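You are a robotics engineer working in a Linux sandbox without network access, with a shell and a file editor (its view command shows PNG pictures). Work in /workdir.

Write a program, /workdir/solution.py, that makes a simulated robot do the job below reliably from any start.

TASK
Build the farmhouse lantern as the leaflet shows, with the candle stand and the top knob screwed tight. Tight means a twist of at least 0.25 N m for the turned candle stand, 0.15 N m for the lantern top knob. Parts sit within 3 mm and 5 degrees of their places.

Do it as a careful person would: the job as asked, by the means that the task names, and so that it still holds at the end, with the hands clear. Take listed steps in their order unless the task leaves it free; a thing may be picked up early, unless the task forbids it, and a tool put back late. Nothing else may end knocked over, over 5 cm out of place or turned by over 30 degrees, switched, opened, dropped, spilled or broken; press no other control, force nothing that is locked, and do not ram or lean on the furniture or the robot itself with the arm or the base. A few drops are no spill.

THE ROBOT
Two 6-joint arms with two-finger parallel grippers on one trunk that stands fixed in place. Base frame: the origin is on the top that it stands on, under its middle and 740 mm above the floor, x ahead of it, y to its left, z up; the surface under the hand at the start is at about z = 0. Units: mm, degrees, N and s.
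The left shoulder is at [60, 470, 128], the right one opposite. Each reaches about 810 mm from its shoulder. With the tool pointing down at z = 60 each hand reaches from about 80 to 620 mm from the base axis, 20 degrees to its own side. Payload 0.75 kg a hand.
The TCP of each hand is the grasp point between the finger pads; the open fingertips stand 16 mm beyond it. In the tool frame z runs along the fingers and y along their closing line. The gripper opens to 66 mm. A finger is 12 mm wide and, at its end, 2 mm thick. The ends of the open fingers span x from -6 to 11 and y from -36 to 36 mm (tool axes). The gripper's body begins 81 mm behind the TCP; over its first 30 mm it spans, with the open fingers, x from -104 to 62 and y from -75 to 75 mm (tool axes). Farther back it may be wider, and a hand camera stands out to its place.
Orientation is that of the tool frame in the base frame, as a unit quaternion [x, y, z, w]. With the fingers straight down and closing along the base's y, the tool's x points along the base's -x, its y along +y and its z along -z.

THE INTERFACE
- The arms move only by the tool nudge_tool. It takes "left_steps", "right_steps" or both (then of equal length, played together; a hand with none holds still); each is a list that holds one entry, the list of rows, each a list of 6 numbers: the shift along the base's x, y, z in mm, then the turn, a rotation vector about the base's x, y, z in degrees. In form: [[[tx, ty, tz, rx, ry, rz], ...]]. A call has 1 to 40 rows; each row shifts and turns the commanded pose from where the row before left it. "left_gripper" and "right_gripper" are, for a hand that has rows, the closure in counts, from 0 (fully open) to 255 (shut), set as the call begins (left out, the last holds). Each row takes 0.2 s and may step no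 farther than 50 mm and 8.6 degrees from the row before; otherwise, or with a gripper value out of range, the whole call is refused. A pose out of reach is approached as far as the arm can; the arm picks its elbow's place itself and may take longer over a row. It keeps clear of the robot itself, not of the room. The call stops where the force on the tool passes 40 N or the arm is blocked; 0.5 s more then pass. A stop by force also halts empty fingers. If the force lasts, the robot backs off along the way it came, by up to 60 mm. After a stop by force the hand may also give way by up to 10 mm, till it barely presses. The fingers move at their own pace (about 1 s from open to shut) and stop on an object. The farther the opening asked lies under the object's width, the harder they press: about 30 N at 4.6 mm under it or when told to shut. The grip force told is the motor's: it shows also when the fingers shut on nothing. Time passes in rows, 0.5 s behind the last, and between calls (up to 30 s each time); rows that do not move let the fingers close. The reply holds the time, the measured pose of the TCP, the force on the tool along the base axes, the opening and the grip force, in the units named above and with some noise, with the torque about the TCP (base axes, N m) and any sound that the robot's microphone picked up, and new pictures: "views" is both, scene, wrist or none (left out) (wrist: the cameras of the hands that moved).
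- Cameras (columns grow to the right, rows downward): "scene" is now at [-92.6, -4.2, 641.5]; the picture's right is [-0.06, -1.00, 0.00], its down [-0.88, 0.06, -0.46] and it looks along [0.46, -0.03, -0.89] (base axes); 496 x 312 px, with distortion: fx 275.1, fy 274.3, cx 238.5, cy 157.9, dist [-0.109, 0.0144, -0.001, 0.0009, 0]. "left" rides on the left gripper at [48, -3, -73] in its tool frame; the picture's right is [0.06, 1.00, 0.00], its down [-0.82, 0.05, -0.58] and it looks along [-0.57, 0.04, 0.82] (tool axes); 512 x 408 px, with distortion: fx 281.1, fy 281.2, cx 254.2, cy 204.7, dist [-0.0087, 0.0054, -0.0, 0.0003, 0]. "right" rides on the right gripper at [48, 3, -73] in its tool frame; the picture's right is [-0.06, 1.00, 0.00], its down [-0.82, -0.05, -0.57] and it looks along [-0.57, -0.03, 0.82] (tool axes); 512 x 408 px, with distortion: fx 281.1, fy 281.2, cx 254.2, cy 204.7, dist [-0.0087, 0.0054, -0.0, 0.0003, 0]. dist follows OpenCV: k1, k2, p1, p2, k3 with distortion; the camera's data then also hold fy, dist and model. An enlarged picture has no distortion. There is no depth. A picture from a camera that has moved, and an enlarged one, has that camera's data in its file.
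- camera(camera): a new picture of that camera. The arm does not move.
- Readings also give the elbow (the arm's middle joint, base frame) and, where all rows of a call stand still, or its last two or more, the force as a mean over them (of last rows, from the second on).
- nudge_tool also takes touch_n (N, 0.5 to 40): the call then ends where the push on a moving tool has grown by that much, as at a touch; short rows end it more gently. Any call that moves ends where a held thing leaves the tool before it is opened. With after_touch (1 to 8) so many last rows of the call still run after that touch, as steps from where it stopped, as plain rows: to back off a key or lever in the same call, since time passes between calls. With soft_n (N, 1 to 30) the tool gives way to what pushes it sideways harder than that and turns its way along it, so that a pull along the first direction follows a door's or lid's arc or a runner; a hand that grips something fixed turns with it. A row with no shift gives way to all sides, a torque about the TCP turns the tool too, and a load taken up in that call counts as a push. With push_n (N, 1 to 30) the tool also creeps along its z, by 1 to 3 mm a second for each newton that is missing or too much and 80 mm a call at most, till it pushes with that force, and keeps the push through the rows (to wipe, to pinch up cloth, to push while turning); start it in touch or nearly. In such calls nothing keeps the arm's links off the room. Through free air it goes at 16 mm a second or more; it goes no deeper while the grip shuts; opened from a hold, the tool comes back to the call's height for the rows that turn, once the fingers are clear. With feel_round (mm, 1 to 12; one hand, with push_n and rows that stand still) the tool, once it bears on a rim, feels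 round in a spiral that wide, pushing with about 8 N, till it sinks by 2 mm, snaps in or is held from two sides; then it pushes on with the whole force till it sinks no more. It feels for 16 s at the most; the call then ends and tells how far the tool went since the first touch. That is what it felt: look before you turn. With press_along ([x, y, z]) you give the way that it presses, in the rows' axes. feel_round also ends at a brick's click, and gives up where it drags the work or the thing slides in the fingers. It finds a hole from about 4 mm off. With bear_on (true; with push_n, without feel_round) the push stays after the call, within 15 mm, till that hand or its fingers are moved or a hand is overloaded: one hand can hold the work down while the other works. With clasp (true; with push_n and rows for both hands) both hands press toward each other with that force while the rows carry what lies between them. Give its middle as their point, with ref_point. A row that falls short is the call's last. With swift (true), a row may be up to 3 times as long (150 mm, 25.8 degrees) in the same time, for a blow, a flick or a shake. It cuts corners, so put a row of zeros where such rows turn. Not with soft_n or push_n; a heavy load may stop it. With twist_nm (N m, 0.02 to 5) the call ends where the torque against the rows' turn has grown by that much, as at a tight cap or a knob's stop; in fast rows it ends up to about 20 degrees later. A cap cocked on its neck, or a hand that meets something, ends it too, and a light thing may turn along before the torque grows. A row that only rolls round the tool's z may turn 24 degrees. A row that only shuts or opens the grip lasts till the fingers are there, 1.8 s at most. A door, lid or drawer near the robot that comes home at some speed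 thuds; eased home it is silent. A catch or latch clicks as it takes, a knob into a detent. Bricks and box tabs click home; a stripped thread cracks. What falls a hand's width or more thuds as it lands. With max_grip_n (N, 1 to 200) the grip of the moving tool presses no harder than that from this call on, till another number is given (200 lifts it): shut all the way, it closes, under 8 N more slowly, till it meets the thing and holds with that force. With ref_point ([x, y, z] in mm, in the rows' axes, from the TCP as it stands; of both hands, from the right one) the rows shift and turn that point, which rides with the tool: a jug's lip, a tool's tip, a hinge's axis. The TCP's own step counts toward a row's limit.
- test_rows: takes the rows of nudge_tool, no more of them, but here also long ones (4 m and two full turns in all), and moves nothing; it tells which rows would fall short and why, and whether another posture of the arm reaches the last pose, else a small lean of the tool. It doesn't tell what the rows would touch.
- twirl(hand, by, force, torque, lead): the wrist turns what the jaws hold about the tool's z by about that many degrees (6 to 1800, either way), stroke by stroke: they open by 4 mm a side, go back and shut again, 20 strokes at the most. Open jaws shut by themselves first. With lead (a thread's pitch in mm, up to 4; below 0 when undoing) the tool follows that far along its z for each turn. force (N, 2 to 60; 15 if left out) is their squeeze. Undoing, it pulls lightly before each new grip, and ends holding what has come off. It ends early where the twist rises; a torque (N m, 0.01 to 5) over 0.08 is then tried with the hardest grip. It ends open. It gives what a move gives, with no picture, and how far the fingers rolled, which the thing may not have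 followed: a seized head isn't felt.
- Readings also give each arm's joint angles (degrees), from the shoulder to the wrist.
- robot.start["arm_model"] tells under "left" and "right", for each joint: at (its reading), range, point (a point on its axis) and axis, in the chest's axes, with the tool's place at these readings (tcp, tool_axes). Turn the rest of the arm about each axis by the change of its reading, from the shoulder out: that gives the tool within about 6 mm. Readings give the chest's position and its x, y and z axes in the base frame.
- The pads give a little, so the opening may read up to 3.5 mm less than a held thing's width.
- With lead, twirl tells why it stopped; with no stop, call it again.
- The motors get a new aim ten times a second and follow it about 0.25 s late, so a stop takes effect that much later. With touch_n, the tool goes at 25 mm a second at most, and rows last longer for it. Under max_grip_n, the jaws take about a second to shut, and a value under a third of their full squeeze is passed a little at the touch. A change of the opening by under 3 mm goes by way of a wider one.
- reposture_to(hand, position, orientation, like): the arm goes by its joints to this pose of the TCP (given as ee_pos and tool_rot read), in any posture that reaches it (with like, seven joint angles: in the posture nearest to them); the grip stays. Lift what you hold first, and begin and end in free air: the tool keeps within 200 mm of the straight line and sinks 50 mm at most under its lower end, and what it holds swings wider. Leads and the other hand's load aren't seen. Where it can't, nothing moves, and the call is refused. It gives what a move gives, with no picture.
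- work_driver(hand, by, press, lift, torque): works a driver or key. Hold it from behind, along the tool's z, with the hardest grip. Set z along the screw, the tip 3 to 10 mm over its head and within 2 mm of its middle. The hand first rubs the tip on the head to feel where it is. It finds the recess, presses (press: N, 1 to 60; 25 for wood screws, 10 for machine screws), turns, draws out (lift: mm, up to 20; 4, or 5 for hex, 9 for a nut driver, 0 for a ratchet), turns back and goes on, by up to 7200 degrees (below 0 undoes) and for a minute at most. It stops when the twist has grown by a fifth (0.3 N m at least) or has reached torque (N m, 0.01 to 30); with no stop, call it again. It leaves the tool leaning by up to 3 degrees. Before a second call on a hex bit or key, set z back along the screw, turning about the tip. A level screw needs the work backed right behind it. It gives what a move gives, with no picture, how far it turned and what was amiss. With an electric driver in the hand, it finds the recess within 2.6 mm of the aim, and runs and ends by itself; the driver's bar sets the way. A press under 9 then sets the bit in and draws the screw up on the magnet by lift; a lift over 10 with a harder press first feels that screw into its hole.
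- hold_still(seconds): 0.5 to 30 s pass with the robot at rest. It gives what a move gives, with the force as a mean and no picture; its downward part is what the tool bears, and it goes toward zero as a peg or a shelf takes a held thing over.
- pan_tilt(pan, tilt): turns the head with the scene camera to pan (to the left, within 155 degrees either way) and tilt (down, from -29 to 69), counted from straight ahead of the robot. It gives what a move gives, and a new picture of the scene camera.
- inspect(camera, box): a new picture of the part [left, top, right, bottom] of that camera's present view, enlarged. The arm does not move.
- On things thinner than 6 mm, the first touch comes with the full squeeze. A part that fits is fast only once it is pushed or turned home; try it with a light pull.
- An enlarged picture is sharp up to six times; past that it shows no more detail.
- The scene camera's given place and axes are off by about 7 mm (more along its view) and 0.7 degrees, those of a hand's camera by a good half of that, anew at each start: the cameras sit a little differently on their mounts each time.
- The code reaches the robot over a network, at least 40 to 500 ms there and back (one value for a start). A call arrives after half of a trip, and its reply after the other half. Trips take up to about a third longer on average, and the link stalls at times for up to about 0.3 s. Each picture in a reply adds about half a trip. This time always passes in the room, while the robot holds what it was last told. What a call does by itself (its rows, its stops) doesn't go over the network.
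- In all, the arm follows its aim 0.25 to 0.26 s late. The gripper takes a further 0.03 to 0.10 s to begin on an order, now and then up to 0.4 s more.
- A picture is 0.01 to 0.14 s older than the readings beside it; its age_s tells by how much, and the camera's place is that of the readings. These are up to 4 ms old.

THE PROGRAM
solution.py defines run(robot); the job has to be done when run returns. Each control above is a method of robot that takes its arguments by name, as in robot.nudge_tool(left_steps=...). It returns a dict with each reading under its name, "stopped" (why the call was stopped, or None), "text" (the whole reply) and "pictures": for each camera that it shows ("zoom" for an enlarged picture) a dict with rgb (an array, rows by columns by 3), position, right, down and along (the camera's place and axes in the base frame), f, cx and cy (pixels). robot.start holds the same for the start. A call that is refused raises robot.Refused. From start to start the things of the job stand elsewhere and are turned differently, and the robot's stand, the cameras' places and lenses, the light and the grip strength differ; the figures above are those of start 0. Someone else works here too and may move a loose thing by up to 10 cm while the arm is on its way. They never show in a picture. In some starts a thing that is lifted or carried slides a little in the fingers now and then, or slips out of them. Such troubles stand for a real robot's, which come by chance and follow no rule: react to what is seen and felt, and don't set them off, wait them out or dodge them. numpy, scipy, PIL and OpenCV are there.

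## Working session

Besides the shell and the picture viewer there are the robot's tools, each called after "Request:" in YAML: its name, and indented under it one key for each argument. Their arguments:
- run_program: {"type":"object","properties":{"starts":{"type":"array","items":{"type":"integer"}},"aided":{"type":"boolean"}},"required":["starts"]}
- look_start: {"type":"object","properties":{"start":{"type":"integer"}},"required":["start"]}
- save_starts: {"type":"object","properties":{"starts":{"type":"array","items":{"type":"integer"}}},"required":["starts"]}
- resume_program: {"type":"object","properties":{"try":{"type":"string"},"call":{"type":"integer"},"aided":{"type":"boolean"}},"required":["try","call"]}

Start 0 reads:
time_s: 0.0
left_ee_pos: [395.5, 469.7, 203.4]
left_tool_rot: [0.003, 1.0, 0.001, -0.007]
left_contact_force: [0.3, 0.7, -0.5]
left_torque: [0.0, 0.02, -0.02]
left_grip_width: 65.8
left_gripper_force: 0.0
left_joint angles: [0.1, -3.8, 0.0, 99.2, -0.1, 85.4, -0.2]
left_elbow: [98.7, 469.5, 434.4]
right_ee_pos: [292.7, -384.8, 307.7]
right_tool_rot: [0.0, 1.0, -0.003, -0.005]
right_contact_force: [-0.2, -0.4, 0.3]
right_torque: [-0.02, 0.03, -0.01]
right_grip_width: 65.7
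right_gripper_force: 0.0
right_joint angles: [20.2, -18.7, 0.0, 94.0, 0.0, 105.4, 20.1]
right_elbow: [25.5, -483.2, 433.4]
chest position: [-0.2, -0.1, 128.0]
chest axes: [[1.0, 0.0, 0.0], [0.0, 1.0, 0.0], [0.0, 0.0, 1.0]]
head pan, tilt: [-3.6, 62.4]
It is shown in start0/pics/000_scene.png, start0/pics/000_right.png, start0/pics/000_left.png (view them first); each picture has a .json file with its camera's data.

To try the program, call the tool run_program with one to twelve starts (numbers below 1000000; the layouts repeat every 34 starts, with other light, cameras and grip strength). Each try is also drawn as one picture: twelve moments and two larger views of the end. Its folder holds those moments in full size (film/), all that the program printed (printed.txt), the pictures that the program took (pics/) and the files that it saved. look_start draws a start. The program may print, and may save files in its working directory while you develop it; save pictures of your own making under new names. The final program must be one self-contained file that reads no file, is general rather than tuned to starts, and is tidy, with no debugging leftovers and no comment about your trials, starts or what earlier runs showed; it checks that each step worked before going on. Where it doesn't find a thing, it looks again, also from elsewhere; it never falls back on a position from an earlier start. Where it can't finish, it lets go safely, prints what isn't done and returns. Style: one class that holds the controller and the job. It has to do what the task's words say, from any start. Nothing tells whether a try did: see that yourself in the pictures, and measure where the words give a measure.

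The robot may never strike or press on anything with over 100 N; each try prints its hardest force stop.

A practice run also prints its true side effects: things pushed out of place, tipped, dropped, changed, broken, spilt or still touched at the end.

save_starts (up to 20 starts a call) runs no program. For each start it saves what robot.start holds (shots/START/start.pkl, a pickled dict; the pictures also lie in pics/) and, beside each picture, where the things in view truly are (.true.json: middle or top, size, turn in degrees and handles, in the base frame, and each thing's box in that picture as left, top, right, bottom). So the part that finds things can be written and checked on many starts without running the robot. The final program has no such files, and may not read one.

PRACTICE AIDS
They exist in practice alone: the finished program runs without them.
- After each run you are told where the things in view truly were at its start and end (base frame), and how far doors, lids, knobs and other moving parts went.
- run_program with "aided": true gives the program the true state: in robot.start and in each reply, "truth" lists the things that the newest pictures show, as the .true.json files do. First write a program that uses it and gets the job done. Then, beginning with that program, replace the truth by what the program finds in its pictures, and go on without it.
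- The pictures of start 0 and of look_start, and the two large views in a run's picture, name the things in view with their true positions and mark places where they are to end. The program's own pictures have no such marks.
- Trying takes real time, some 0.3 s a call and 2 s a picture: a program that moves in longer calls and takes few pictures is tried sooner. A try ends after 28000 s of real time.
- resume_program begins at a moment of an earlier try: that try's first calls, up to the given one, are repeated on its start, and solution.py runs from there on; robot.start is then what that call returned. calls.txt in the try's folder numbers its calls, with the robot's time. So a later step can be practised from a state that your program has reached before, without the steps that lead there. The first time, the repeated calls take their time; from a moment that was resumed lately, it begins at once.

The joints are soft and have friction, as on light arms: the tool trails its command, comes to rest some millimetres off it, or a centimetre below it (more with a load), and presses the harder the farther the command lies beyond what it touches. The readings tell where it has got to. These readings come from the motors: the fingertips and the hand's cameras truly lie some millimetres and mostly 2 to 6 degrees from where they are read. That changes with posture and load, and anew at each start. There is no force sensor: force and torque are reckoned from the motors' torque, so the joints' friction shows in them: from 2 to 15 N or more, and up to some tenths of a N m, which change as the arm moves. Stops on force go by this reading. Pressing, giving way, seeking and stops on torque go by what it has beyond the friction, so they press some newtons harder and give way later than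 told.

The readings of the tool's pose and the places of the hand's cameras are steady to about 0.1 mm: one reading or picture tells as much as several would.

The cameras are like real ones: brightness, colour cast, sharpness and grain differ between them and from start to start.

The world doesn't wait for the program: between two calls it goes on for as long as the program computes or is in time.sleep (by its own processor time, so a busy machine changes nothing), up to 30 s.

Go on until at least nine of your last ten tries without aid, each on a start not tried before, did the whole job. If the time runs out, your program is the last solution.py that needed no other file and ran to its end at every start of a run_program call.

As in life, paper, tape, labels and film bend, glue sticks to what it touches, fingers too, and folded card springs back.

```bash
cd /workdir; ls -laR . | head -50; cat start0/pics/*.json; nproc; free -g; python3 -V; pip list 2>/dev/null
```

```text
.:
total 16
drwxr-xr-x  4 agent agent 4096 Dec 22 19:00 .
drwxr-xr-x 22 root  root  4096 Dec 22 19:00 ..
drwxr-xr-x  2 agent agent 4096 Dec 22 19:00 pics
drwxr-xr-x  3 agent agent 4096 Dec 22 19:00 start0

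./pics:
total 8
drwxr-xr-x 2 agent agent 4096 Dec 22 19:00 .
drwxr-xr-x 4 agent agent 4096 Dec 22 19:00 ..

./start0:
total 12
drwxr-xr-x 3 agent agent 4096 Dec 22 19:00 .
drwxr-xr-x 4 agent agent 4096 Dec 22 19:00 ..
drwxr-xr-x 2 agent agent 4096 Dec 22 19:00 pics

./start0/pics:
total 720
drwxr-xr-x 2 agent agent   4096 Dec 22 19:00 .
drwxr-xr-x 3 agent agent   4096 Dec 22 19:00 ..
-rw-r--r-- 1 agent agent    271 Jan  1  1970 000_left.json
-rw-r--r-- 1 agent agent 226643 Jan  1  1970 000_left.png
-rw-r--r-- 1 agent agent    273 Jan  1  1970 000_right.json
-rw-r--r-- 1 agent agent 256751 Jan  1  1970 000_right.png
-rw-r--r-- 1 agent agent    271 Jan  1  1970 000_scene.json
-rw-r--r-- 1 agent agent 228065 Jan  1  1970 000_scene.png
{"position": [348.7, 466.4, 278.4], "right": [-0.0565, 0.9984, 0.0035], "down": [0.8241, 0.0447, 0.5646], "along": [0.5636, 0.0348, -0.8254], "f": 281.1, "cx": 254.2, "cy": 204.7, "fy": 281.2, "dist": [-0.0087, 0.0054, -0.0, 0.0003, 0], "model": "radial", "age_s": 0.047}{"position": [244.4, -382.0, 381.2], "right": [0.0575, 0.9983, -0.0049], "down": [0.823, -0.0447, 0.5663], "along": [0.5652, -0.0366, -0.8242], "f": 281.1, "cx": 254.2, "cy": 204.7, "fy": 281.2, "dist": [-0.0087, 0.0054, -0.0, 0.0003, 0], "model": "radial", "age_s": 0.034}{"position": [-92.6, -4.2, 641.5], "right": [-0.0621, -0.9981, 0.0], "down": [-0.8848, 0.055, -0.4628], "along": [0.4619, -0.0287, -0.8865], "f": 275.1, "cx": 238.5, "cy": 157.9, "fy": 274.3, "dist": [-0.109, 0.0144, -0.001, 0.0009, 0], "model": "radial", "age_s": 0.028}2
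               total        used        free      shared  buff/cache   available
Mem:               3           0           3           0           0           3
Swap:              0           0           0
Python 3.13.15
```

View /workdir/start0/pics/000_scene.png

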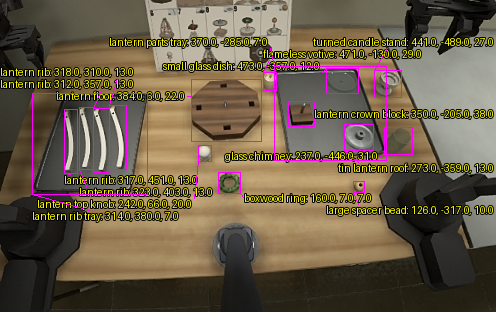

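View /workdir/start0/pics/000_right.png

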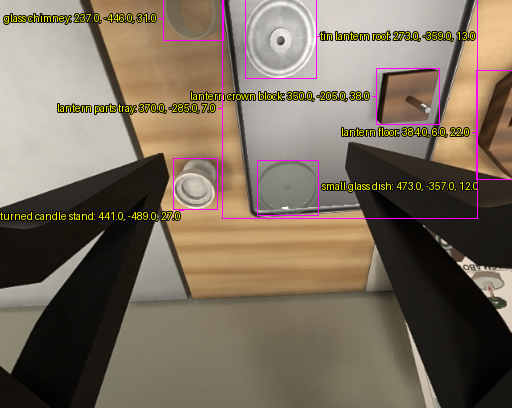

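View /workdir/start0/pics/000_left.png

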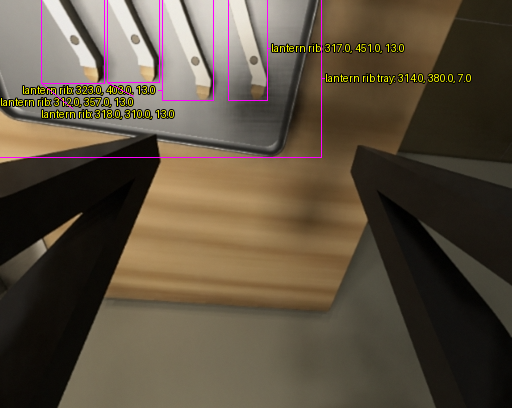

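Request:
save_starts:
  starts: [0,1,2,3,4,5,6,7,8,9,10,11,12,13,14,15,16]

```text
shots/0: start.pkl, pics/000_scene.true.json, pics/000_right.true.json, pics/000_left.true.json
shots/1: start.pkl, pics/000_scene.true.json, pics/000_right.true.json, pics/000_left.true.json
shots/2: start.pkl, pics/000_scene.true.json, pics/000_right.true.json, pics/000_left.true.json
shots/3: start.pkl, pics/000_scene.true.json, pics/000_right.true.json, pics/000_left.true.json
shots/4: start.pkl, pics/000_scene.true.json, pics/000_right.true.json, pics/000_left.true.json
shots/5: start.pkl, pics/000_scene.true.json, pics/000_right.true.json, pics/000_left.true.json
shots/6: start.pkl, pics/000_scene.true.json, pics/000_right.true.json, pics/000_left.true.json
shots/7: start.pkl, pics/000_scene.true.json, pics/000_right.true.json, pics/000_left.true.json
shots/8: start.pkl, pics/000_scene.true.json, pics/000_right.true.json, pics/000_left.true.json
shots/9: start.pkl, pics/000_scene.true.json, pics/000_right.true.json, pics/000_left.true.json
shots/10: start.pkl, pics/000_scene.true.json, pics/000_right.true.json, pics/000_left.true.json
shots/11: start.pkl, pics/000_scene.true.json, pics/000_right.true.json, pics/000_left.true.json
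shots/12: start.pkl, pics/000_scene.true.json, pics/000_right.true.json, pics/000_left.true.json
shots/13: start.pkl, pics/000_scene.true.json, pics/000_right.true.json, pics/000_left.true.json
shots/14: start.pkl, pics/000_scene.true.json, pics/000_right.true.json, pics/000_left.true.json
shots/15: start.pkl, pics/000_scene.true.json, pics/000_right.true.json, pics/000_left.true.json
shots/16: start.pkl, pics/000_scene.true.json, pics/000_right.true.json, pics/000_left.true.json
```

```bash
cd /workdir; cat > solution.py <<'E'
import numpy as np
from PIL import Image
def run(robot):
    print(robot.start.keys())
    print(robot.start['text'])
    print(robot.start['arm_model'])
    print(robot.start.get('truth'))
    r=robot.pan_tilt(pan=0,tilt=40)
    print(r['text'])
    print({k:v for k,v in r.items() if k!='pictures'})
    print({k:(v if k!='rgb' else v.shape) for k,v in r['pictures']['scene'].items()})
    for box in ([150,60,330,200],[170,80,250,140],[240,80,320,140],[170,130,250,190],[240,130,320,190]):
        r=robot.inspect(camera='scene',box=box)
        print({k:(v if k!='rgb' else v.shape) for k,v in r['pictures']['zoom'].items()})
        print(r['text'])
E
```

```text
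(no output)
```

Request:
run_program:
  starts: [0]
  aided: true

```text
start 0: the program ran to its end; ended at 4 s after 6 calls; force stops 0; side effects: none; picture: runs/002_start0/film.png
truly, at the start (base frame, mm): lantern floor middle [384.0, 6.0, 22.0], turned -89.0 degrees; small glass dish middle [473.0, -357.0, 12.0], turned 169.0 degrees; flameless votive middle [471.0, -130.0, 29.0], turned 153.0 degrees; glass chimney middle [237.0, -446.0, 31.0], turned -175.0 degrees; lantern rib middle [317.0, 451.0, 13.0], turned -93.0 degrees; lantern rib middle [323.0, 403.0, 13.0], turned -93.0 degrees; lantern rib middle [312.0, 357.0, 13.0], turned -93.0 degrees; lantern rib middle [318.0, 310.0, 13.0], turned -93.0 degrees; lantern crown block middle [350.0, -205.0, 38.0], turned -90.0 degrees; tin lantern roof middle [273.0, -359.0, 13.0], turned 0.0 degrees; boxwood ring middle [160.0, 7.0, 7.0], turned -77.0 degrees; large spacer bead middle [126.0, -317.0, 10.0], turned -116.0 degrees; turned candle stand middle [441.0, -489.0, 27.0], turned -111.0 degrees; lantern top knob middle [242.0, 66.0, 20.0], turned 127.0 degrees; lantern rib tray middle [314.0, 380.0, 7.0], turned -93.0 degrees; lantern parts tray middle [370.0, -285.0, 7.0], turned -90.0 degrees
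truly, at the end (base frame, mm): lantern floor middle [384.0, 6.0, 22.0], turned -89.0 degrees; small glass dish middle [473.0, -357.0, 12.0], turned 169.0 degrees; flameless votive middle [471.0, -130.0, 29.0], turned 153.0 degrees; glass chimney middle [237.0, -446.0, 31.0], turned -175.0 degrees; lantern rib middle [317.0, 451.0, 13.0], turned -93.0 degrees; lantern rib middle [323.0, 403.0, 13.0], turned -93.0 degrees; lantern rib middle [312.0, 357.0, 13.0], turned -93.0 degrees; lantern rib middle [318.0, 310.0, 13.0], turned -93.0 degrees; lantern crown block middle [350.0, -205.0, 38.0], turned -90.0 degrees; tin lantern roof middle [273.0, -359.0, 13.0], turned 0.0 degrees; boxwood ring middle [160.0, 7.0, 7.0], turned -77.0 degrees; large spacer bead middle [126.0, -317.0, 10.0], turned -116.0 degrees; turned candle stand middle [441.0, -489.0, 27.0], turned -111.0 degrees; lantern top knob middle [242.0, 66.0, 20.0], turned 127.0 degrees; lantern rib tray middle [314.0, 380.0, 7.0], turned -93.0 degrees; lantern parts tray middle [370.0, -285.0, 7.0], turned -90.0 degrees
11.0, 'tilt': 0, 'foot_top_z': [0.0, 54.0]}, {'name': 'lantern top knob', 'centre': [242.0, 66.0, 20.0], 'size': [32.0, 32.0, 40.0], 'yaw': 127.0, 'tilt': 0, 'foot_top_z': [0.0, 40.0]}, {'name': 'lantern rib tray', 'centre': [314.0, 380.0, 7.0], 'size': [270.0, 310.0, 14.0], 'yaw': -93.0, 'tilt': 0, 'foot_top_z': [0.0, 14.0]}, {'name': 'lantern parts tray', 'centre': [370.0, -285.0, 7.0], 'size': [270.0, 310.0, 14.0], 'yaw': -90.0, 'tilt': 0, 'foot_top_z': [0.0, 14.0]}]}
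{'position': array([-6.88e+01, -1.00e-01,  6.73e+02]), 'right': array([-6.e-04, -1.e+00,  0.e+00]), 'down': array([-6.430e-01,  4.000e-04, -7.659e-01]), 'along': array([ 7.659e-01, -5.000e-04, -6.430e-01]), 'f': 275.1, 'cx': 238.5, 'cy': 157.9, 'fy': 274.3, 'dist': array([-0.109 ,  0.0144, -0.001 ,  0.0009,  0.    ]), 'model': 'radial', 'age_s': 0.028, 'rgb': (312, 496, 3)}
{'position': array([-6.88e+01, -1.00e-01,  6.73e+02]), 'right': array([-6.e-04, -1.e+00,  0.e+00]), 'down': array([-6.429e-01,  4.000e-04, -7.659e-01]), 'along': array([ 7.659e-01, -4.000e-04, -6.429e-01]), 'f': 596.9, 'cx': 244.8, 'cy': 218.4, 'age_s': 0.026, 'rgb': (312, 496, 3)}
2.17 times; it has an f, cx and cy of its own
{'position': array([-6.88e+01, -1.00e-01,  6.73e+02]), 'right': array([-6.e-04, -1.e+00,  0.e+00]), 'down': array([-6.429e-01,  4.000e-04, -7.659e-01]), 'along': array([ 7.659e-01, -4.000e-04, -6.429e-01]), 'f': 1396.9, 'cx': 395.4, 'cy': 402.8, 'age_s': 0.044, 'rgb': (312, 496, 3)}
5.08 times; it has an f, cx and cy of its own
{'position': array([-6.88e+01, -1.00e-01,  6.73e+02]), 'right': array([-6.e-04, -1.e+00,  0.e+00]), 'down': array([-6.429e-01,  4.000e-04, -7.659e-01]), 'along': array([ 7.659e-01, -4.000e-04, -6.429e-01]), 'f': 1394.8, 'cx': 33.8, 'cy': 402.7, 'age_s': 0.055, 'rgb': (312, 496, 3)}
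5.07 times; it has an f, cx and cy of its own
{'position': array([-6.88e+01, -1.00e-01,  6.73e+02]), 'right': array([-6.e-04, -1.e+00,  0.e+00]), 'down': array([-6.429e-01,  4.000e-04, -7.659e-01]), 'along': array([ 7.659e-01, -4.000e-04, -6.429e-01]), 'f': 1412.4, 'cx': 395.8, 'cy': 144.6, 'age_s': 0.056, 'rgb': (312, 496, 3)}
5.13 times; it has an f, cx and cy of its own
{'position': array([-6.88e+01, -1.00e-01,  6.73e+02]), 'right': array([-6.e-04, -1.e+00,  0.e+00]), 'down': array([-6.429e-01,  4.000e-04, -7.659e-01]), 'along': array([ 7.659e-01, -4.000e-04, -6.429e-01]), 'f': 1408.0, 'cx': 33.3, 'cy': 144.6, 'age_s': 0.024, 'rgb': (312, 496, 3)}
5.12 times; it has an f, cx and cy of its own
```

```bash
cd /workdir; ls -R runs | head -60; cat runs/002_start0/printed.txt | cut -c1-3500 | head -60; cat runs/002_start0/calls.txt
```

```text
runs:
002_start0

runs/002_start0:
calls.txt
film
film.png
pics
printed.txt
solution.py

runs/002_start0/film:
00_0s.png
01_0s.png
02_0s.png
03_1s.png
04_1s.png
05_1s.png
06_1s.png
07_1s.png
08_1s.png
09_4s.png
10_4s.png
11_4s.png

runs/002_start0/pics:
000_left.json
000_left.png
000_right.json
000_right.png
000_scene.json
000_scene.png
001_scene.json
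001_scene.png
002_zoom.json
002_zoom.png
003_zoom.json
003_zoom.png
004_zoom.json
004_zoom.png
005_zoom.json
005_zoom.png
006_zoom.json
006_zoom.png
dict_keys(['stopped', 'text', 'time_s', 'left_ee_pos', 'left_tool_rot', 'left_contact_force', 'left_torque', 'left_grip_width', 'left_gripper_force', 'left_joint angles', 'left_elbow', 'right_ee_pos', 'right_tool_rot', 'right_contact_force', 'right_torque', 'right_grip_width', 'right_gripper_force', 'right_joint angles', 'right_elbow', 'chest position', 'chest axes', 'head pan, tilt', 'truth', 'pictures', 'arm_model'])
time_s: 0.0
left_ee_pos: [395.5, 469.7, 203.4]
left_tool_rot: [0.003, 1.0, 0.001, -0.007]
left_contact_force: [0.3, 0.7, -0.5]
left_torque: [0.0, 0.02, -0.02]
left_grip_width: 65.8
left_gripper_force: 0.0
left_joint angles: [0.1, -3.8, 0.0, 99.2, -0.1, 85.4, -0.2]
left_elbow: [98.7, 469.5, 434.4]
right_ee_pos: [292.7, -384.8, 307.7]
right_tool_rot: [0.0, 1.0, -0.003, -0.005]
right_contact_force: [-0.2, -0.4, 0.3]
right_torque: [-0.02, 0.03, -0.01]
right_grip_width: 65.7
right_gripper_force: 0.0
right_joint angles: [20.2, -18.7, 0.0, 94.0, 0.0, 105.4, 20.1]
right_elbow: [25.5, -483.2, 433.4]
chest position: [-0.2, -0.1, 128.0]
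chest axes: [[1.0, 0.0, 0.0], [0.0, 1.0, 0.0], [0.0, 0.0, 1.0]]
head pan, tilt: [-3.6, 62.4]
{'left': {'at': [0.12, -3.79, 0.0, 99.19, -0.13, 85.4, -0.2], 'range': [[-175.0, 175.0], [-104.0, 70.0], [0.0, 0.0], [2.0, 178.0], [-175.0, 175.0], [-105.0, 126.0], [-175.0, 175.0]], 'point': [[60.0, 470.0, -48.0], [60.0, 470.0, 0.0], [60.0, 470.0, 0.0], [99.6, 469.9, 303.3], [298.7, 469.5, 284.5], [398.3, 469.3, 275.1], [396.8, 469.5, 170.4]], 'axis': [[0.0, 0.0, -1.0], [0.0022, 1.0, 0.0], [0.0, 0.0, 0.0], [0.0022, 1.0, 0.0], [-0.9956, 0.0021, 0.0941], [0.0024, 1.0, 0.0023], [0.0139, -0.0024, 0.9999]], 'slides': [False, False, False, False, False, False, False], 'tcp': [395.5, 469.7, 75.4], 'tool_axes': [[-0.9999, 0.005, 0.0132], [0.005, 1.0, 0.0023], [-0.0131, 0.0024, -0.9999]]}, 'right': {'at': [20.16, -18.7, 0.0, 93.99, -0.03, 105.43, 20.06], 'range': [[-175.0, 175.0], [-104.0, 70.0], [0.0, 0.0], [2.0, 178.0], [-175.0, 175.0], [-105.0, 126.0], [-175.0, 175.0]], 'point': [[60.0, -470.0, -48.0], [60.0, -470.0, 0.0], [60.0, -470.0, 0.0], [22.7, -483.7, 303.3], [204.3, -417.0, 354.1], [295.1, -383.7, 379.4], [293.8, -384.2, 274.7]], 'axis': [[0.0, 0.0, 1.0], [-0.3446, 0.9388, 0.0], [0.0, 0.0, 0.0], [-0.3446, 0.9388, 0.0], [0.908, 0.3333, 0.2538], [-0.3444, 0.9388, -0.0006], [-0.0117, -0.0049, -0.9999]], 'slides': [False, False, False, False, False, False, False], 'tcp': [292.8, -384.7, 179.7], 'tool_axes': [[-0.9999, -0.0008, 0.0109], [-0.0008, 1.0, -0.0049], [-0.0109, -0.0049, -0.9999]]}}
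[{'name': 'lantern floor', 'centre': [384.0, 6.0, 22.0], 'size': [190.0, 190.0, 43.0], 'yaw': -89.0, 'tilt': 0, 'foot_top_z': [0.0, 43.0]}, {'name': 'small glass dish', 'centre': [473.0, -357.0, 12.0], 'size': [92.0, 92.0, 16.0], 'yaw': 169.0, 'tilt': 0, 'foot_top_z': [4.0, 20.0]}, {'name': 'flameless votive', 'centre': [471.0, -130.0, 29.0], 'size': [34.0, 34.0, 57.0], 'yaw': 153.0, 'tilt': 0, 'foot_top_z': [0.0, 57.0]}, {'name': 'glass chimney', 'centre': [237.0, -446.0, 31.0], 'size': [49.0, 49.0, 62.0], 'yaw': -175.0, 'tilt': 0, 'foot_top_z': [0.0, 62.0]}, {'name': 'lantern rib', 'centre': [317.0, 451.0, 13.0], 'size': [69.0, 17.0, 200.0], 'yaw': -93.0, 'tilt': 90, 'foot_top_z': [4.0, 21.0]}, {'name': 'lantern rib', 'centre': [323.0, 403.0, 13.0], 'size': [69.0, 17.0, 200.0], 'yaw': -93.0, 'tilt': 90, 'foot_top_z': [4.0, 21.0]}, {'name': 'lantern rib', 'centre': [312.0, 357.0, 13.0], 'size': [69.0, 17.0, 200.0], 'yaw': -93.0, 'tilt': 90, 'foot_top_z': [4.0, 21.0]}, {'name': 'lantern rib', 'centre': [318.0, 310.0, 13.0], 'size': [69.0, 17.0, 200.0], 'yaw': -93.0, 'tilt': 90, 'foot_top_z': [4.0, 21.0]}, {'name': 'lantern crown block', 'centre': [350.0, -205.0, 38.0], 'size': [58.0, 58.0, 68.0], 'yaw': -90.0, 'tilt': 0, 'foot_top_z': [4.0, 72.0]}, {'name': 'tin lantern roof', 'centre': [273.0, -359.0, 13.0], 'size': [83.0, 83.0, 18.0], 'yaw': 0.0, 'tilt': 0, 'foot_top_z': [4.0, 22.0]}, {'name': 'boxwood ring', 'centre': [160.0, 7.0, 7.0], 'size': [56.0, 53.0, 14.0], 'yaw': -77.0, 'tilt': 0, 'foot_top_z': [0.0, 14.0]}, {'name': 'large spacer bead', 'centre': [126.0, -317.0, 10.0], 'size': [25.0, 25.0, 20.0], 'yaw': -116.0, 'tilt': 0, 'foot_top_z': [0.0, 20.0]}, {'name': 'turned candle stand', 'centre': [441.0, -489.0, 27.0], 'size': [58.0, 58.0, 54.0], 'yaw': -111.0, 'tilt':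 0, 'foot_top_z': [0.0, 54.0]}, {'name': 'lantern top knob', 'centre': [242.0, 66.0, 20.0], 'size': [32.0, 32.0, 40.0], 'yaw': 127.0, 'tilt': 0, 'foot_top_z': [0.0, 40.0]}, {'name': 'lantern rib tray', 'centre': [314.0, 380.0, 7.0], 'size': [270.0, 310.0, 14.0], 'yaw': -93.0, 'tilt': 0, 'foot_top_z': [0.0, 14.0]}, {'name': 'lantern parts tray', 'centre': [370.0, -285.0, 7.0], 'size': [270.0, 310.0, 14.0], 'yaw': -90.0, 'tilt': 0, 'foot_top_z': [0.0, 14.0]}]
time_s: 1.4
left_ee_pos: [395.5, 469.7, 203.3]
left_tool_rot: [0.003, 1.0, 0.001, -0.007]
left_contact_force: [0.6, 0.3, 0.6]
left_torque: [0.0, 0.1, -0.04]
left_grip_width: 65.8
left_gripper_force: 0.0
left_joint angles: [0.1, -3.8, 0.0, 99.2, -0.1, 85.4, -0.2]
left_elbow: [98.7, 469.5, 434.4]
right_ee_pos: [292.6, -384.5, 307.7]
right_tool_rot: [-0.001, 1.0, -0.002, -0.006]
right_contact_force: [-0.4, 0.4, 0.3]
right_torque: [-0.05, 0.0, -0.04]
right_grip_width: 65.7
right_gripper_force: 0.1
right_joint angles: [20.1, -18.7, 0.0, 94.0, 0.1, 105.4, 20.1]
right_elbow: [25.5, -483.2, 433.4]
chest position: [-0.2, -0.1, 128.0]
chest axes: [[1.0, 0.0, 0.0], [0.0, 1.0, 0.0], [0.0, 0.0, 1.0]]
head pan, tilt: [0.0, 40.0]
{'stopped': None, 'text': 'time_s: 1.4\nleft_ee_pos: [395.5, 469.7, 203.3]\nleft_tool_rot: [0.003, 1.0, 0.001, -0.007]\nleft_contact_force: [0.6, 0.3, 0.6]\nleft_torque: [0.0, 0.1, -0.04]\nleft_grip_width: 65.8\nleft_gripper_force: 0.0\nleft_joint angles: [0.1, -3.8, 0.0, 99.2, -0.1, 85.4, -0.2]\nleft_elbow: [98.7, 469.5, 434.4]\nright_ee_pos: [292.6, -384.5, 307.7]\nright_tool_rot: [-0.001, 1.0, -0.002, -0.006]\nright_contact_force: [-0.4, 0.4, 0.3]\nright_torque: [-0.05, 0.0, -0.04]\nright_grip_width: 65.7\nright_gripper_force: 0.1\nright_joint angles: [20.1, -18.7, 0.0, 94.0, 0.1, 105.4, 20.1]\nright_elbow: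 [25.5, -483.2, 433.4]\nchest position: [-0.2, -0.1, 128.0]\nchest axes: [[1.0, 0.0, 0.0], [0.0, 1.0, 0.0], [0.0, 0.0, 1.0]]\nhead pan, tilt: [0.0, 40.0]', 'time_s': 1.4, 'left_ee_pos': [395.5, 469.7, 203.3], 'left_tool_rot': [0.003, 1.0, 0.001, -0.007], 'left_contact_force': [0.6, 0.3, 0.6], 'left_torque': [0.0, 0.1, -0.04], 'left_grip_width': 65.8, 'left_gripper_force': 0.0, 'left_joint angles': [0.1, -3.8, 0.0, 99.2, -0.1, 85.4, -0.2], 'left_elbow': [98.7, 469.5, 434.4], 'right_ee_pos': [292.6, -384.5, 307.7], 'right_tool_rot': [-0.001, 1.0, -0.002, -0.006], 'right_contact_force': [-0.4, 0.4, 0.3], 'right_torque': [-0.05, 0.0, -0.04], 'right_grip_width': 65.7, 'right_gripper_force': 0.1, 'right_joint angles': [20.1, -18.7, 0.0, 94.0, 0.1, 105.4, 20.1], 'right_elbow': [25.5, -483.2, 433.4], 'chest position': [-0.2, -0.1, 128.0], 'chest axes': [[1.0, 0.0, 0.0], [0.0, 1.0, 0.0], [0.0, 0.0, 1.0]], 'head pan, tilt': [0.0, 40.0], 'truth': [{'name': 'lantern floor', 'centre': [384.0, 6.0, 22.0], 'size': [190.0, 190.0, 43.0], 'yaw': -89.0, 'tilt': 0, 'foot_top_z': [0.0, 43.0]}, {'name': 'small glass dish', 'centre': [473.0, -357.0, 12.0], 'size': [92.0, 92.0, 16.0], 'yaw': 169.0, 'tilt': 0, 'foot_top_z': [4.0, 20.0]}, {'name': 'flameless votive', 'centre': [471.0, -130.0, 29.0], 'size': [34.0, 34.0, 57.0], 'yaw': 153.0, 'tilt': 0, 'foot_top_z': [0.0, 57.0]}, {'name': 'glass chimney', 'centre': [237.0, -446.0, 31.0], 'size': [49.0, 49.0, 62.0], 'yaw': -175.0, 'tilt': 0, 'foot_top_z': [0.0, 62.0]}, {'name': 'lantern rib', 'centre': [317.0, 451.0, 13.0], 'size': [69.0, 17.0, 200.0], 'yaw': -93.0, 'tilt': 90, 'foot_top_z': [4.0, 21.0]}, {'name': 'lantern rib', 'centre': [323.0, 403.0, 13.0], 'size': [69.0, 17.0, 200.0], 'yaw': -93.0, 'tilt': 90, 'foot_top_z': [4.0, 21.0]}, {'name':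 'lantern rib', 'centre': [312.0, 357.0, 13.0], 'size': [69.0, 17.0, 200.0], 'yaw': -93.0, 'tilt': 90, 'foot_top_z': [4.0, 21.0]}, {'name': 'lantern rib', 'centre': [318.0, 310.0, 13.0], 'size': [69.0, 17.0, 200.0], 'yaw': -93.0, 'tilt': 90, 'foot_top_z': [4.0, 21.0]}, {'name': 'lantern crown block', 'centre': [350.0, -205.0, 38.0], 'size': [58.0, 58.0, 68.0], 'yaw': -90.0, 'tilt': 0, 'foot_top_z': [4.0, 72.0]}, {'name': 'tin lantern roof', 'centre': [273.0, -359.0, 13.0], 'size': [83.0, 83.0, 18.0], 'yaw': 0.0, 'tilt': 0, 'foot_top_z': [4.0, 22.0]}, {'name': 'boxwood ring', 'centre': [160.0, 7.0, 7.0], 'size': [56.0, 53.0, 14.0], 'yaw': -77.0, 'tilt': 0, 'foot_top_z': [0.0, 14.0]}, {'name': 'large spacer bead', 'centre': [126.0, -317.0, 10.0], 'size': [25.0, 25.0, 20.0], 'yaw': -116.0, 'tilt': 0, 'foot_top_z': [0.0, 20.0]}, {'name': 'turned candle stand', 'centre': [441.0, -489.0, 27.0], 'size': [58.0, 58.0, 54.0], 'yaw': -111.0, 'tilt': 0, 'foot_top_z': [0.0, 54.0]}, {'name': 'lantern top knob', 'centre': [242.0, 66.0, 20.0], 'size': [32.0, 32.0, 40.0], 'yaw': 1
{'position': array([-6.88e+01, -1.00e-01,  6.73e+02]), 'right': array([-6.e-04, -1.e+00,  0.e+00]), 'down': array([-6.430e-01,  4.000e-04, -7.659e-01]), 'along': array([ 7.659e-01, -5.000e-04, -6.430e-01]), 'f': 275.1, 'cx': 238.5, 'cy': 157.9, 'fy': 274.3, 'dist': array([-0.109 ,  0.0144, -0.001 ,  0.0009,  0.    ]), 'model': 'radial', 'age_s': 0.028, 'rgb': (312, 496, 3)}
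{'position': array([-6.88e+01, -1.00e-01,  6.73e+02]), 'right': array([-6.e-04, -1.e+00,  0.e+00]), 'down': array([-6.429e-01,  4.000e-04, -7.659e-01]), 'along': array([ 7.659e-01, -4.000e-04, -6.429e-01]), 'f': 596.9, 'cx': 244.8, 'cy': 218.4, 'age_s': 0.026, 'rgb': (312, 496, 3)}
2.17 times; it has an f, cx and cy of its own
{'position': array([-6.88e+01, -1.00e-01,  6.73e+02]), 'right': array([-6.e-04, -1.e+00,  0.e+00]), 'down': array([-6.429e-01,  4.000e-04, -7.659e-01]), 'along': array([ 7.659e-01, -4.000e-04, -6.429e-01]), 'f': 1396.9, 'cx': 395.4, 'cy': 402.8, 'age_s': 0.044, 'rgb': (312, 496, 3)}
5.08 times; it has an f, cx and cy of its own
{'position': array([-6.88e+01, -1.00e-01,  6.73e+02]), 'right': array([-6.e-04, -1.e+00,  0.e+00]), 'down': array([-6.429e-01,  4.000e-04, -7.659e-01]), 'along': array([ 7.659e-01, -4.000e-04, -6.429e-01]), 'f': 1394.8, 'cx': 33.8, 'cy': 402.7, 'age_s': 0.055, 'rgb': (312, 496, 3)}
5.07 times; it has an f, cx and cy of its own
{'position': array([-6.88e+01, -1.00e-01,  6.73e+02]), 'right': array([-6.e-04, -1.e+00,  0.e+00]), 'down': array([-6.429e-01,  4.000e-04, -7.659e-01]), 'along': array([ 7.659e-01, -4.000e-04, -6.429e-01]), 'f': 1412.4, 'cx': 395.8, 'cy': 144.6, 'age_s': 0.056, 'rgb': (312, 496, 3)}
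5.13 times; it has an f, cx and cy of its own
{'position': array([-6.88e+01, -1.00e-01,  6.73e+02]), 'right': array([-6.e-04, -1.e+00,  0.e+00]), 'down': array([-6.429e-01,  4.000e-04, -7.659e-01]), 'along': array([ 7.659e-01, -4.000e-04, -6.429e-01]), 'f': 1408.0, 'cx': 33.3, 'cy': 144.6, 'age_s': 0.024, 'rgb': (312, 496, 3)}
5.12 times; it has an f, cx and cy of its own
1 1.4 s pan_tilt
2 1.9 s inspect
3 2.3 s inspect
4 2.8 s inspect
5 3.2 s inspect
6 3.6 s inspect
```

View /workdir/runs/002_start0/film.png

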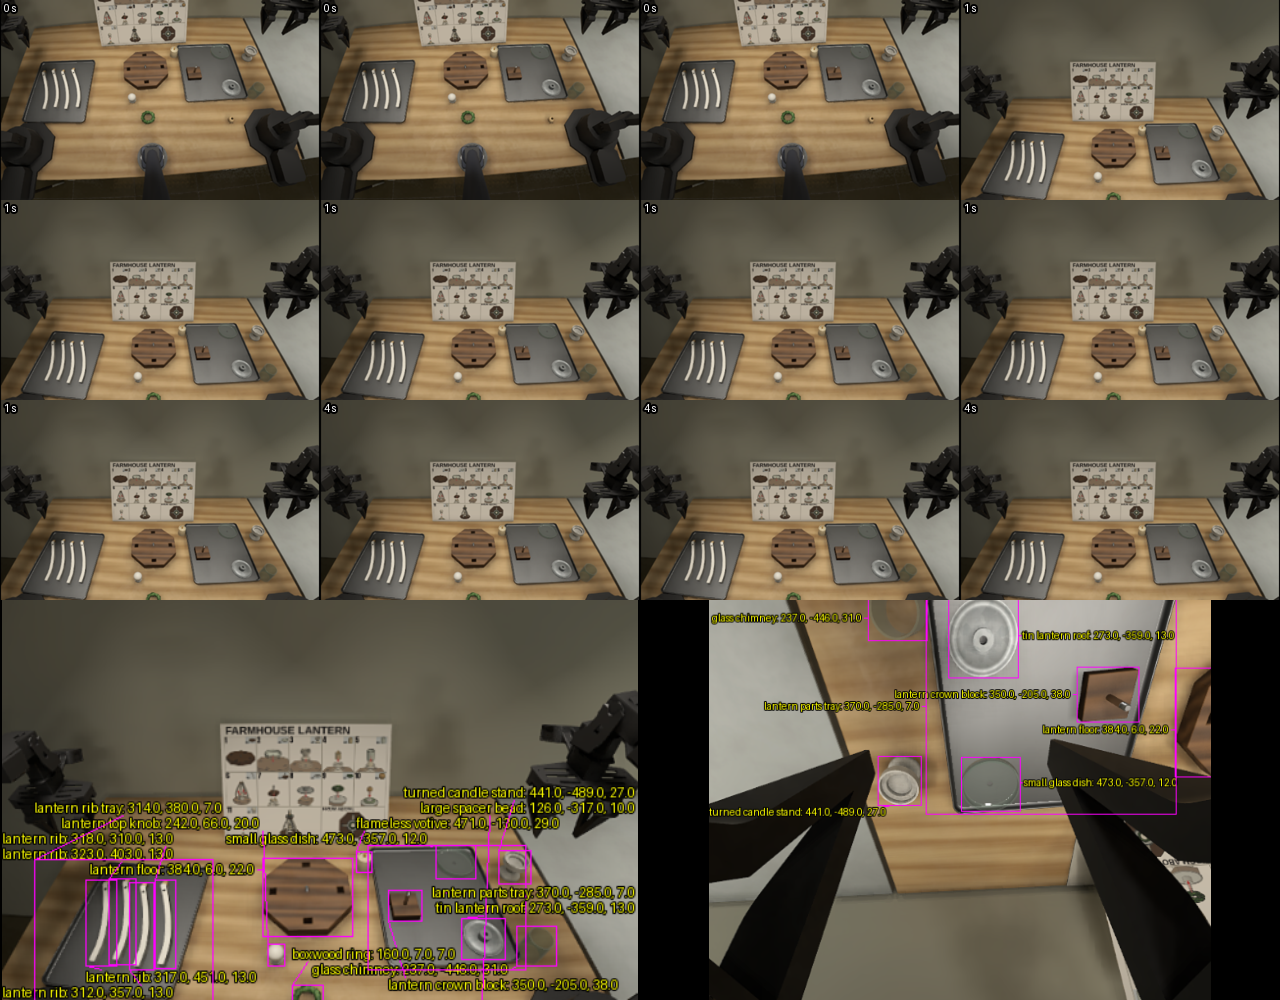

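```bash
cd /workdir; python3 -c "
from PIL import Image
ims=[Image.open(f'runs/002_start0/pics/00{i}_zoom.png') for i in (3,4,5,6)]
W=Image.new('RGB',(992,624))
for i,im in enumerate(ims): W.paste(im,((i%2)*496,(i//2)*312))
W.resize((1488,936),Image.LANCZOS).save('pics/leaf.png')"
```

```text
(no output)
```

View /workdir/pics/leaf.png

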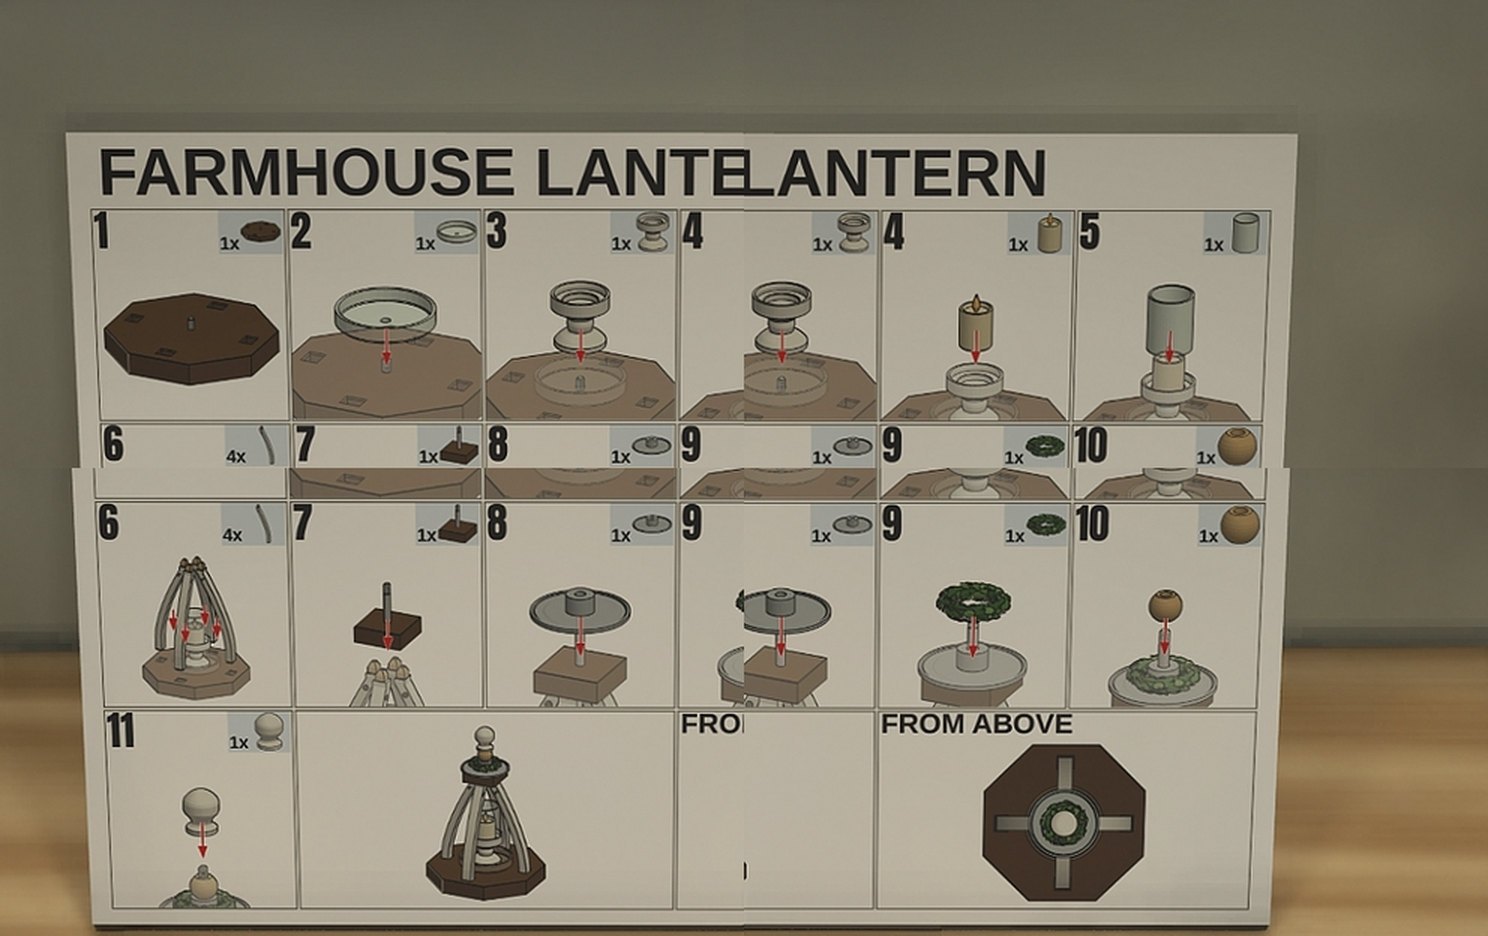

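```bash
cd /workdir; ls shots/0 shots/0/pics; python3 -c "
from PIL import Image
W=Image.new('RGB',(496*3,312*4))
for i in range(12): W.paste(Image.open(f'shots/{i}/pics/000_scene.png'),((i%3)*496,(i//3)*312))
W.save('pics/all.png')
import json,pickle
print(open('shots/0/pics/000_scene.true.json').read()[:700])
for i in range(17):
    t=json.load(open(f'shots/{i}/pics/000_scene.true.json'))
    t=t if isinstance(t,list) else t.get('things',t)
    s=pickle.load(open(f'shots/{i}/start.pkl','rb'))
    print(i,s['left_ee_pos'],s['right_ee_pos'],s['head pan, tilt'],s['chest position'])
    print('   ',' '.join('%s(%d,%d,%d|%d)'%(o['name'].split()[-1],*o['centre'],o['yaw']) for o in t))
"
```

```text
shots/0:
pics
start.pkl

shots/0/pics:
000_left.json
000_left.png
000_left.true.json
000_right.json
000_right.png
000_right.true.json
000_scene.json
000_scene.png
000_scene.true.json
{"time_s": 0.0, "things": [{"name": "lantern floor", "centre": [384.0, 6.0, 22.0], "size": [190.0, 190.0, 43.0], "yaw": -89.0, "tilt": 0, "foot_top_z": [0.0, 43.0], "box": [191, 79, 261, 141]}, {"name": "small glass dish", "centre": [473.0, -357.0, 12.0], "size": [92.0, 92.0, 16.0], "yaw": 169.0, "tilt": 0, "foot_top_z": [4.0, 20.0], "box": [326, 68, 358, 93]}, {"name": "flameless votive", "centre": [471.0, -130.0, 29.0], "size": [34.0, 34.0, 57.0], "yaw": 153.0, "tilt": 0, "foot_top_z": [0.0, 57.0], "box": [263, 72, 276, 90]}, {"name": "glass chimney", "centre": [237.0, -446.0, 31.0], "size": [49.0, 49.0, 62.0], "yaw": -175.0, "tilt": 0, "foot_top_z": [0.0, 62.0], "box": [384, 127, 412, 154
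0 [395.5, 469.7, 203.4] [292.7, -384.8, 307.7] [-3.6, 62.4] [-0.2, -0.1, 128.0]
    floor(384,6,22|-89) dish(473,-357,12|169) votive(471,-130,29|153) chimney(237,-446,31|-175) rib(317,451,13|-93) rib(323,403,13|-93) rib(312,357,13|-93) rib(318,310,13|-93) block(350,-205,38|-90) roof(273,-359,13|0) ring(160,7,7|-77) bead(126,-317,10|-116) stand(441,-489,27|-111) knob(242,66,20|127) tray(314,380,7|-93) tray(370,-285,7|-90)
1 [287.7, 16.9, 219.5] [303.3, -288.0, 327.2] [-4.2, 57.1] [0.1, -0.0, 128.1]
    floor(392,-12,22|-85) dish(182,-115,8|94) votive(282,-381,33|-13) chimney(389,-175,31|148) rib(370,366,13|-90) rib(378,319,13|-90) rib(370,272,13|-90) rib(378,225,13|-90) block(350,-255,38|-90) roof(411,-517,9|-8) ring(60,-121,7|83) bead(164,-382,10|92) stand(461,-366,31|-91) knob(175,232,20|81) tray(370,-335,7|-90) tray(370,295,7|-90)
2 [319.4, 151.0, 267.9] [331.4, -119.8, 220.3] [8.0, 57.8] [0.1, 0.2, 128.0]
    floor(287,127,22|-173) dish(474,-249,12|167) votive(388,-75,29|10) chimney(370,-240,35|0) rib(370,466,13|-90) rib(378,419,13|-90) rib(370,372,13|-90) rib(378,325,13|-90) block(350,-155,38|-90) roof(278,-263,13|-111) ring(310,-433,7|-35) bead(560,-351,10|-10) stand(196,-35,27|-118) knob(164,268,20|18) tray(370,-235,7|-90) tray(370,395,7|-90)
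3 [289.0, -5.4, 219.0] [340.9, -473.3, 285.1] [-15.7, 55.9] [0.1, 0.1, 128.1]
    floor(180,-90,22|-101) dish(458,-320,12|0) votive(423,-227,29|-109) chimney(310,-436,35|-143) rib(370,316,13|-90) rib(378,269,13|-90) rib(370,222,13|-90) rib(378,175,13|-90) block(358,-120,34|-12) roof(359,-572,9|87) ring(327,-316,11|-22) bead(451,-76,10|-73) stand(483,-484,31|160) knob(127,86,20|16) tray(370,-385,7|-90) tray(370,245,7|-90)
4 [332.1, 118.8, 265.9] [336.7, -246.6, 249.0] [8.4, 58.4] [0.1, 0.1, 127.9]
    floor(303,66,22|-142) dish(458,-170,12|0) votive(170,-362,29|-15) chimney(107,-168,31|105) rib(360,431,13|-90) rib(369,384,13|-90) rib(361,337,13|-90) rib(369,290,13|-90) block(350,-155,38|-90) roof(309,-266,13|-147) ring(357,-401,7|168) bead(646,-240,10|-123) stand(446,-296,31|-15) knob(373,535,20|-114) tray(370,-235,7|-90) leaflet(643,60,133|-89)
5 [349.3, 46.7, 218.7] [330.1, -255.6, 221.8] [12.0, 64.4] [-0.0, -0.0, 128.0]
    floor(333,87,22|-98) dish(458,-170,12|0) votive(423,-66,29|-168) chimney(237,-417,31|176) rib(323,471,13|-95) rib(327,423,13|-95) rib(315,377,13|-95) rib(319,329,13|-95) block(350,-155,38|-90) roof(298,-263,13|58) ring(607,-230,7|-174) bead(549,-431,10|65) stand(399,-314,31|-88) knob(217,558,20|-116) tray(370,-235,7|-90) leaflet(615,137,133|-87)
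6 [288.3, 4.5, 219.3] [321.8, -381.2, 299.9] [-10.6, 59.0] [-0.1, 0.1, 127.8]
    floor(311,9,22|168) dish(447,-260,12|86) votive(346,-140,29|-75) chimney(62,-128,31|173) rib(370,366,13|-90) rib(378,319,13|-90) rib(370,272,13|-90) rib(378,225,13|-90) block(302,-263,38|21) roof(273,-409,13|0) ring(308,-550,7|-163) bead(72,-284,10|126) stand(449,-429,31|-82) knob(176,178,20|117) tray(370,-335,7|-90) leaflet(639,-20,133|-90)
7 [273.2, 91.5, 273.8] [305.4, -176.9, 271.6] [-2.0, 53.0] [0.1, -0.2, 128.1]
    floor(368,125,22|-10) dish(458,-170,12|0) votive(571,-281,29|-41) chimney(175,-291,31|-120) rib(370,466,13|-90) rib(378,419,13|-90) rib(370,372,13|-90) rib(378,325,13|-90) block(350,-155,38|-90) roof(238,-58,9|-112) ring(195,142,7|-38) bead(405,-22,10|-73) stand(446,-327,31|-46) knob(427,594,20|89) tray(370,-235,7|-90) tray(370,395,7|-90)
8 [345.4, 68.1, 219.4] [277.1, -219.9, 317.6] [2.1, 55.9] [-0.0, 0.0, 128.2]
    floor(404,39,22|-17) dish(369,-201,12|1) votive(158,-205,33|-143) chimney(554,-336,31|51) rib(313,390,13|-87) rib(324,344,13|-87) rib(318,297,13|-87) rib(328,250,13|-87) block(182,47,34|-4) roof(331,-477,9|-127) ring(177,-359,11|-160) bead(113,7,10|-101) stand(279,-245,31|92) knob(203,530,20|96) tray(282,-267,7|-89) leaflet(638,28,133|-90)
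9 [396.6, 604.8, 208.2] [368.7, -349.2, 281.6] [7.2, 62.8] [0.1, -0.1, 128.0]
    floor(263,11,22|-166) dish(408,-270,12|0) votive(599,-274,29|-176) chimney(278,-155,31|86) rib(320,366,13|-90) rib(328,319,13|-90) rib(320,272,13|-90) rib(328,225,13|-90) block(298,-284,38|146) roof(219,-424,13|-120) ring(380,-170,7|-55) bead(445,-89,10|24) stand(204,-308,31|-136) knob(222,498,20|40) tray(320,-335,7|-90) tray(320,295,7|-90)
10 [339.7, 94.2, 240.5] [317.2, -152.4, 220.3] [5.3, 63.3] [-0.1, -0.1, 128.0]
    floor(334,93,22|-66) dish(458,-170,12|0) votive(96,-14,29|-15) chimney(88,-120,31|162) rib(370,466,13|-90) rib(378,419,13|-90) rib(370,372,13|-90) rib(378,325,13|-90) block(307,-157,38|-27) roof(387,-289,13|-7) ring(50,-224,7|-145) bead(616,-152,10|103) stand(492,-325,31|-9) knob(108,262,20|19) tray(370,-235,7|-90) leaflet(642,103,133|-91)
11 [376.8, 646.9, 194.2] [421.3, -347.3, 221.3] [-1.8, 61.1] [0.0, -0.2, 128.0]
    floor(379,90,22|-69) dish(458,-170,12|0) votive(437,-73,29|140) chimney(260,-439,31|64) rib(364,478,13|-90) rib(372,431,13|-90) rib(364,384,13|-90) rib(372,337,13|-90) block(343,-212,38|63) roof(89,-249,9|-67) ring(148,20,7|-37) bead(253,-117,14|85) stand(293,-304,31|-24) knob(165,333,20|-99) tray(370,-235,7|-90) tray(364,407,7|-90)
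12 [351.2, 29.6, 218.3] [400.4, -409.6, 278.8] [-10.8, 53.2] [0.0, 0.1, 128.2]
    floor(393,-23,22|-93) dish(150,-34,8|-135) votive(304,-397,33|86) chimney(385,-439,35|10) rib(365,347,13|-88) rib(374,300,13|-88) rib(368,253,13|-88) rib(377,206,13|-88) block(273,-323,38|-103) roof(93,-229,9|-10) ring(407,-358,11|32) bead(257,-57,10|54) stand(461,-254,31|-121) knob(161,335,20|71) tray(370,-335,7|-90) leaflet(643,-43,133|-89)
13 [327.8, 130.7, 267.3] [326.7, -132.4, 220.2] [12.6, 55.8] [0.0, -0.0, 128.1]
    floor(389,54,22|22) dish(458,-170,12|0) votive(353,-224,33|-66) chimney(247,-157,35|13) rib(370,466,13|-90) rib(378,419,13|-90) rib(370,372,13|-90) rib(378,325,13|-90) block(350,-155,38|-90) roof(621,-190,9|-86) ring(151,45,7|114) bead(184,-175,10|133) stand(467,-319,31|127) knob(164,346,20|89) tray(370,-235,7|-90) leaflet(640,96,133|-90)
14 [363.2, 205.0, 220.7] [340.2, -89.4, 219.8] [11.2, 63.1] [0.0, -0.1, 127.9]
    floor(344,146,22|89) dish(436,-192,12|-73) votive(268,-413,29|-173) chimney(109,-123,31|-84) rib(356,465,13|-90) rib(363,418,13|-90) rib(355,371,13|-90) rib(363,324,13|-90) block(327,-21,34|40) roof(372,-432,9|16) ring(177,-2,7|-58) bead(336,-261,14|40) stand(437,-9,27|62) knob(315,609,20|142) tray(370,-235,7|-90) tray(355,394,7|-90)
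15 [348.1, 52.5, 218.0] [327.9, -258.9, 291.8] [-4.2, 65.4] [-0.0, 0.0, 128.0]
    floor(372,-6,22|-89) dish(434,-298,12|176) votive(474,-141,29|-179) chimney(221,-58,31|-3) rib(370,366,13|-90) rib(378,319,13|-90) rib(370,272,13|-90) rib(378,225,13|-90) block(87,-146,34|35) roof(260,-425,13|-65) ring(451,-419,11|-174) bead(294,-168,10|-74) stand(587,-323,27|27) knob(158,328,20|87) tray(370,-335,7|-90) tray(370,295,7|-90)
16 [318.7, 151.3, 220.6] [334.0, -112.8, 244.8] [10.7, 63.1] [0.1, -0.1, 128.0]
    floor(233,89,22|3) dish(408,-220,12|0) votive(244,-330,33|-175) chimney(415,90,31|137) rib(320,415,13|-89) rib(329,368,13|-89) rib(321,321,13|-89) rib(329,274,13|-89) block(210,-70,34|-157) roof(85,-209,9|102) ring(375,-123,7|140) bead(555,-251,10|177) stand(270,-208,31|-8) knob(72,218,20|-95) tray(321,344,7|-89) tray(320,-285,7|-90)
```

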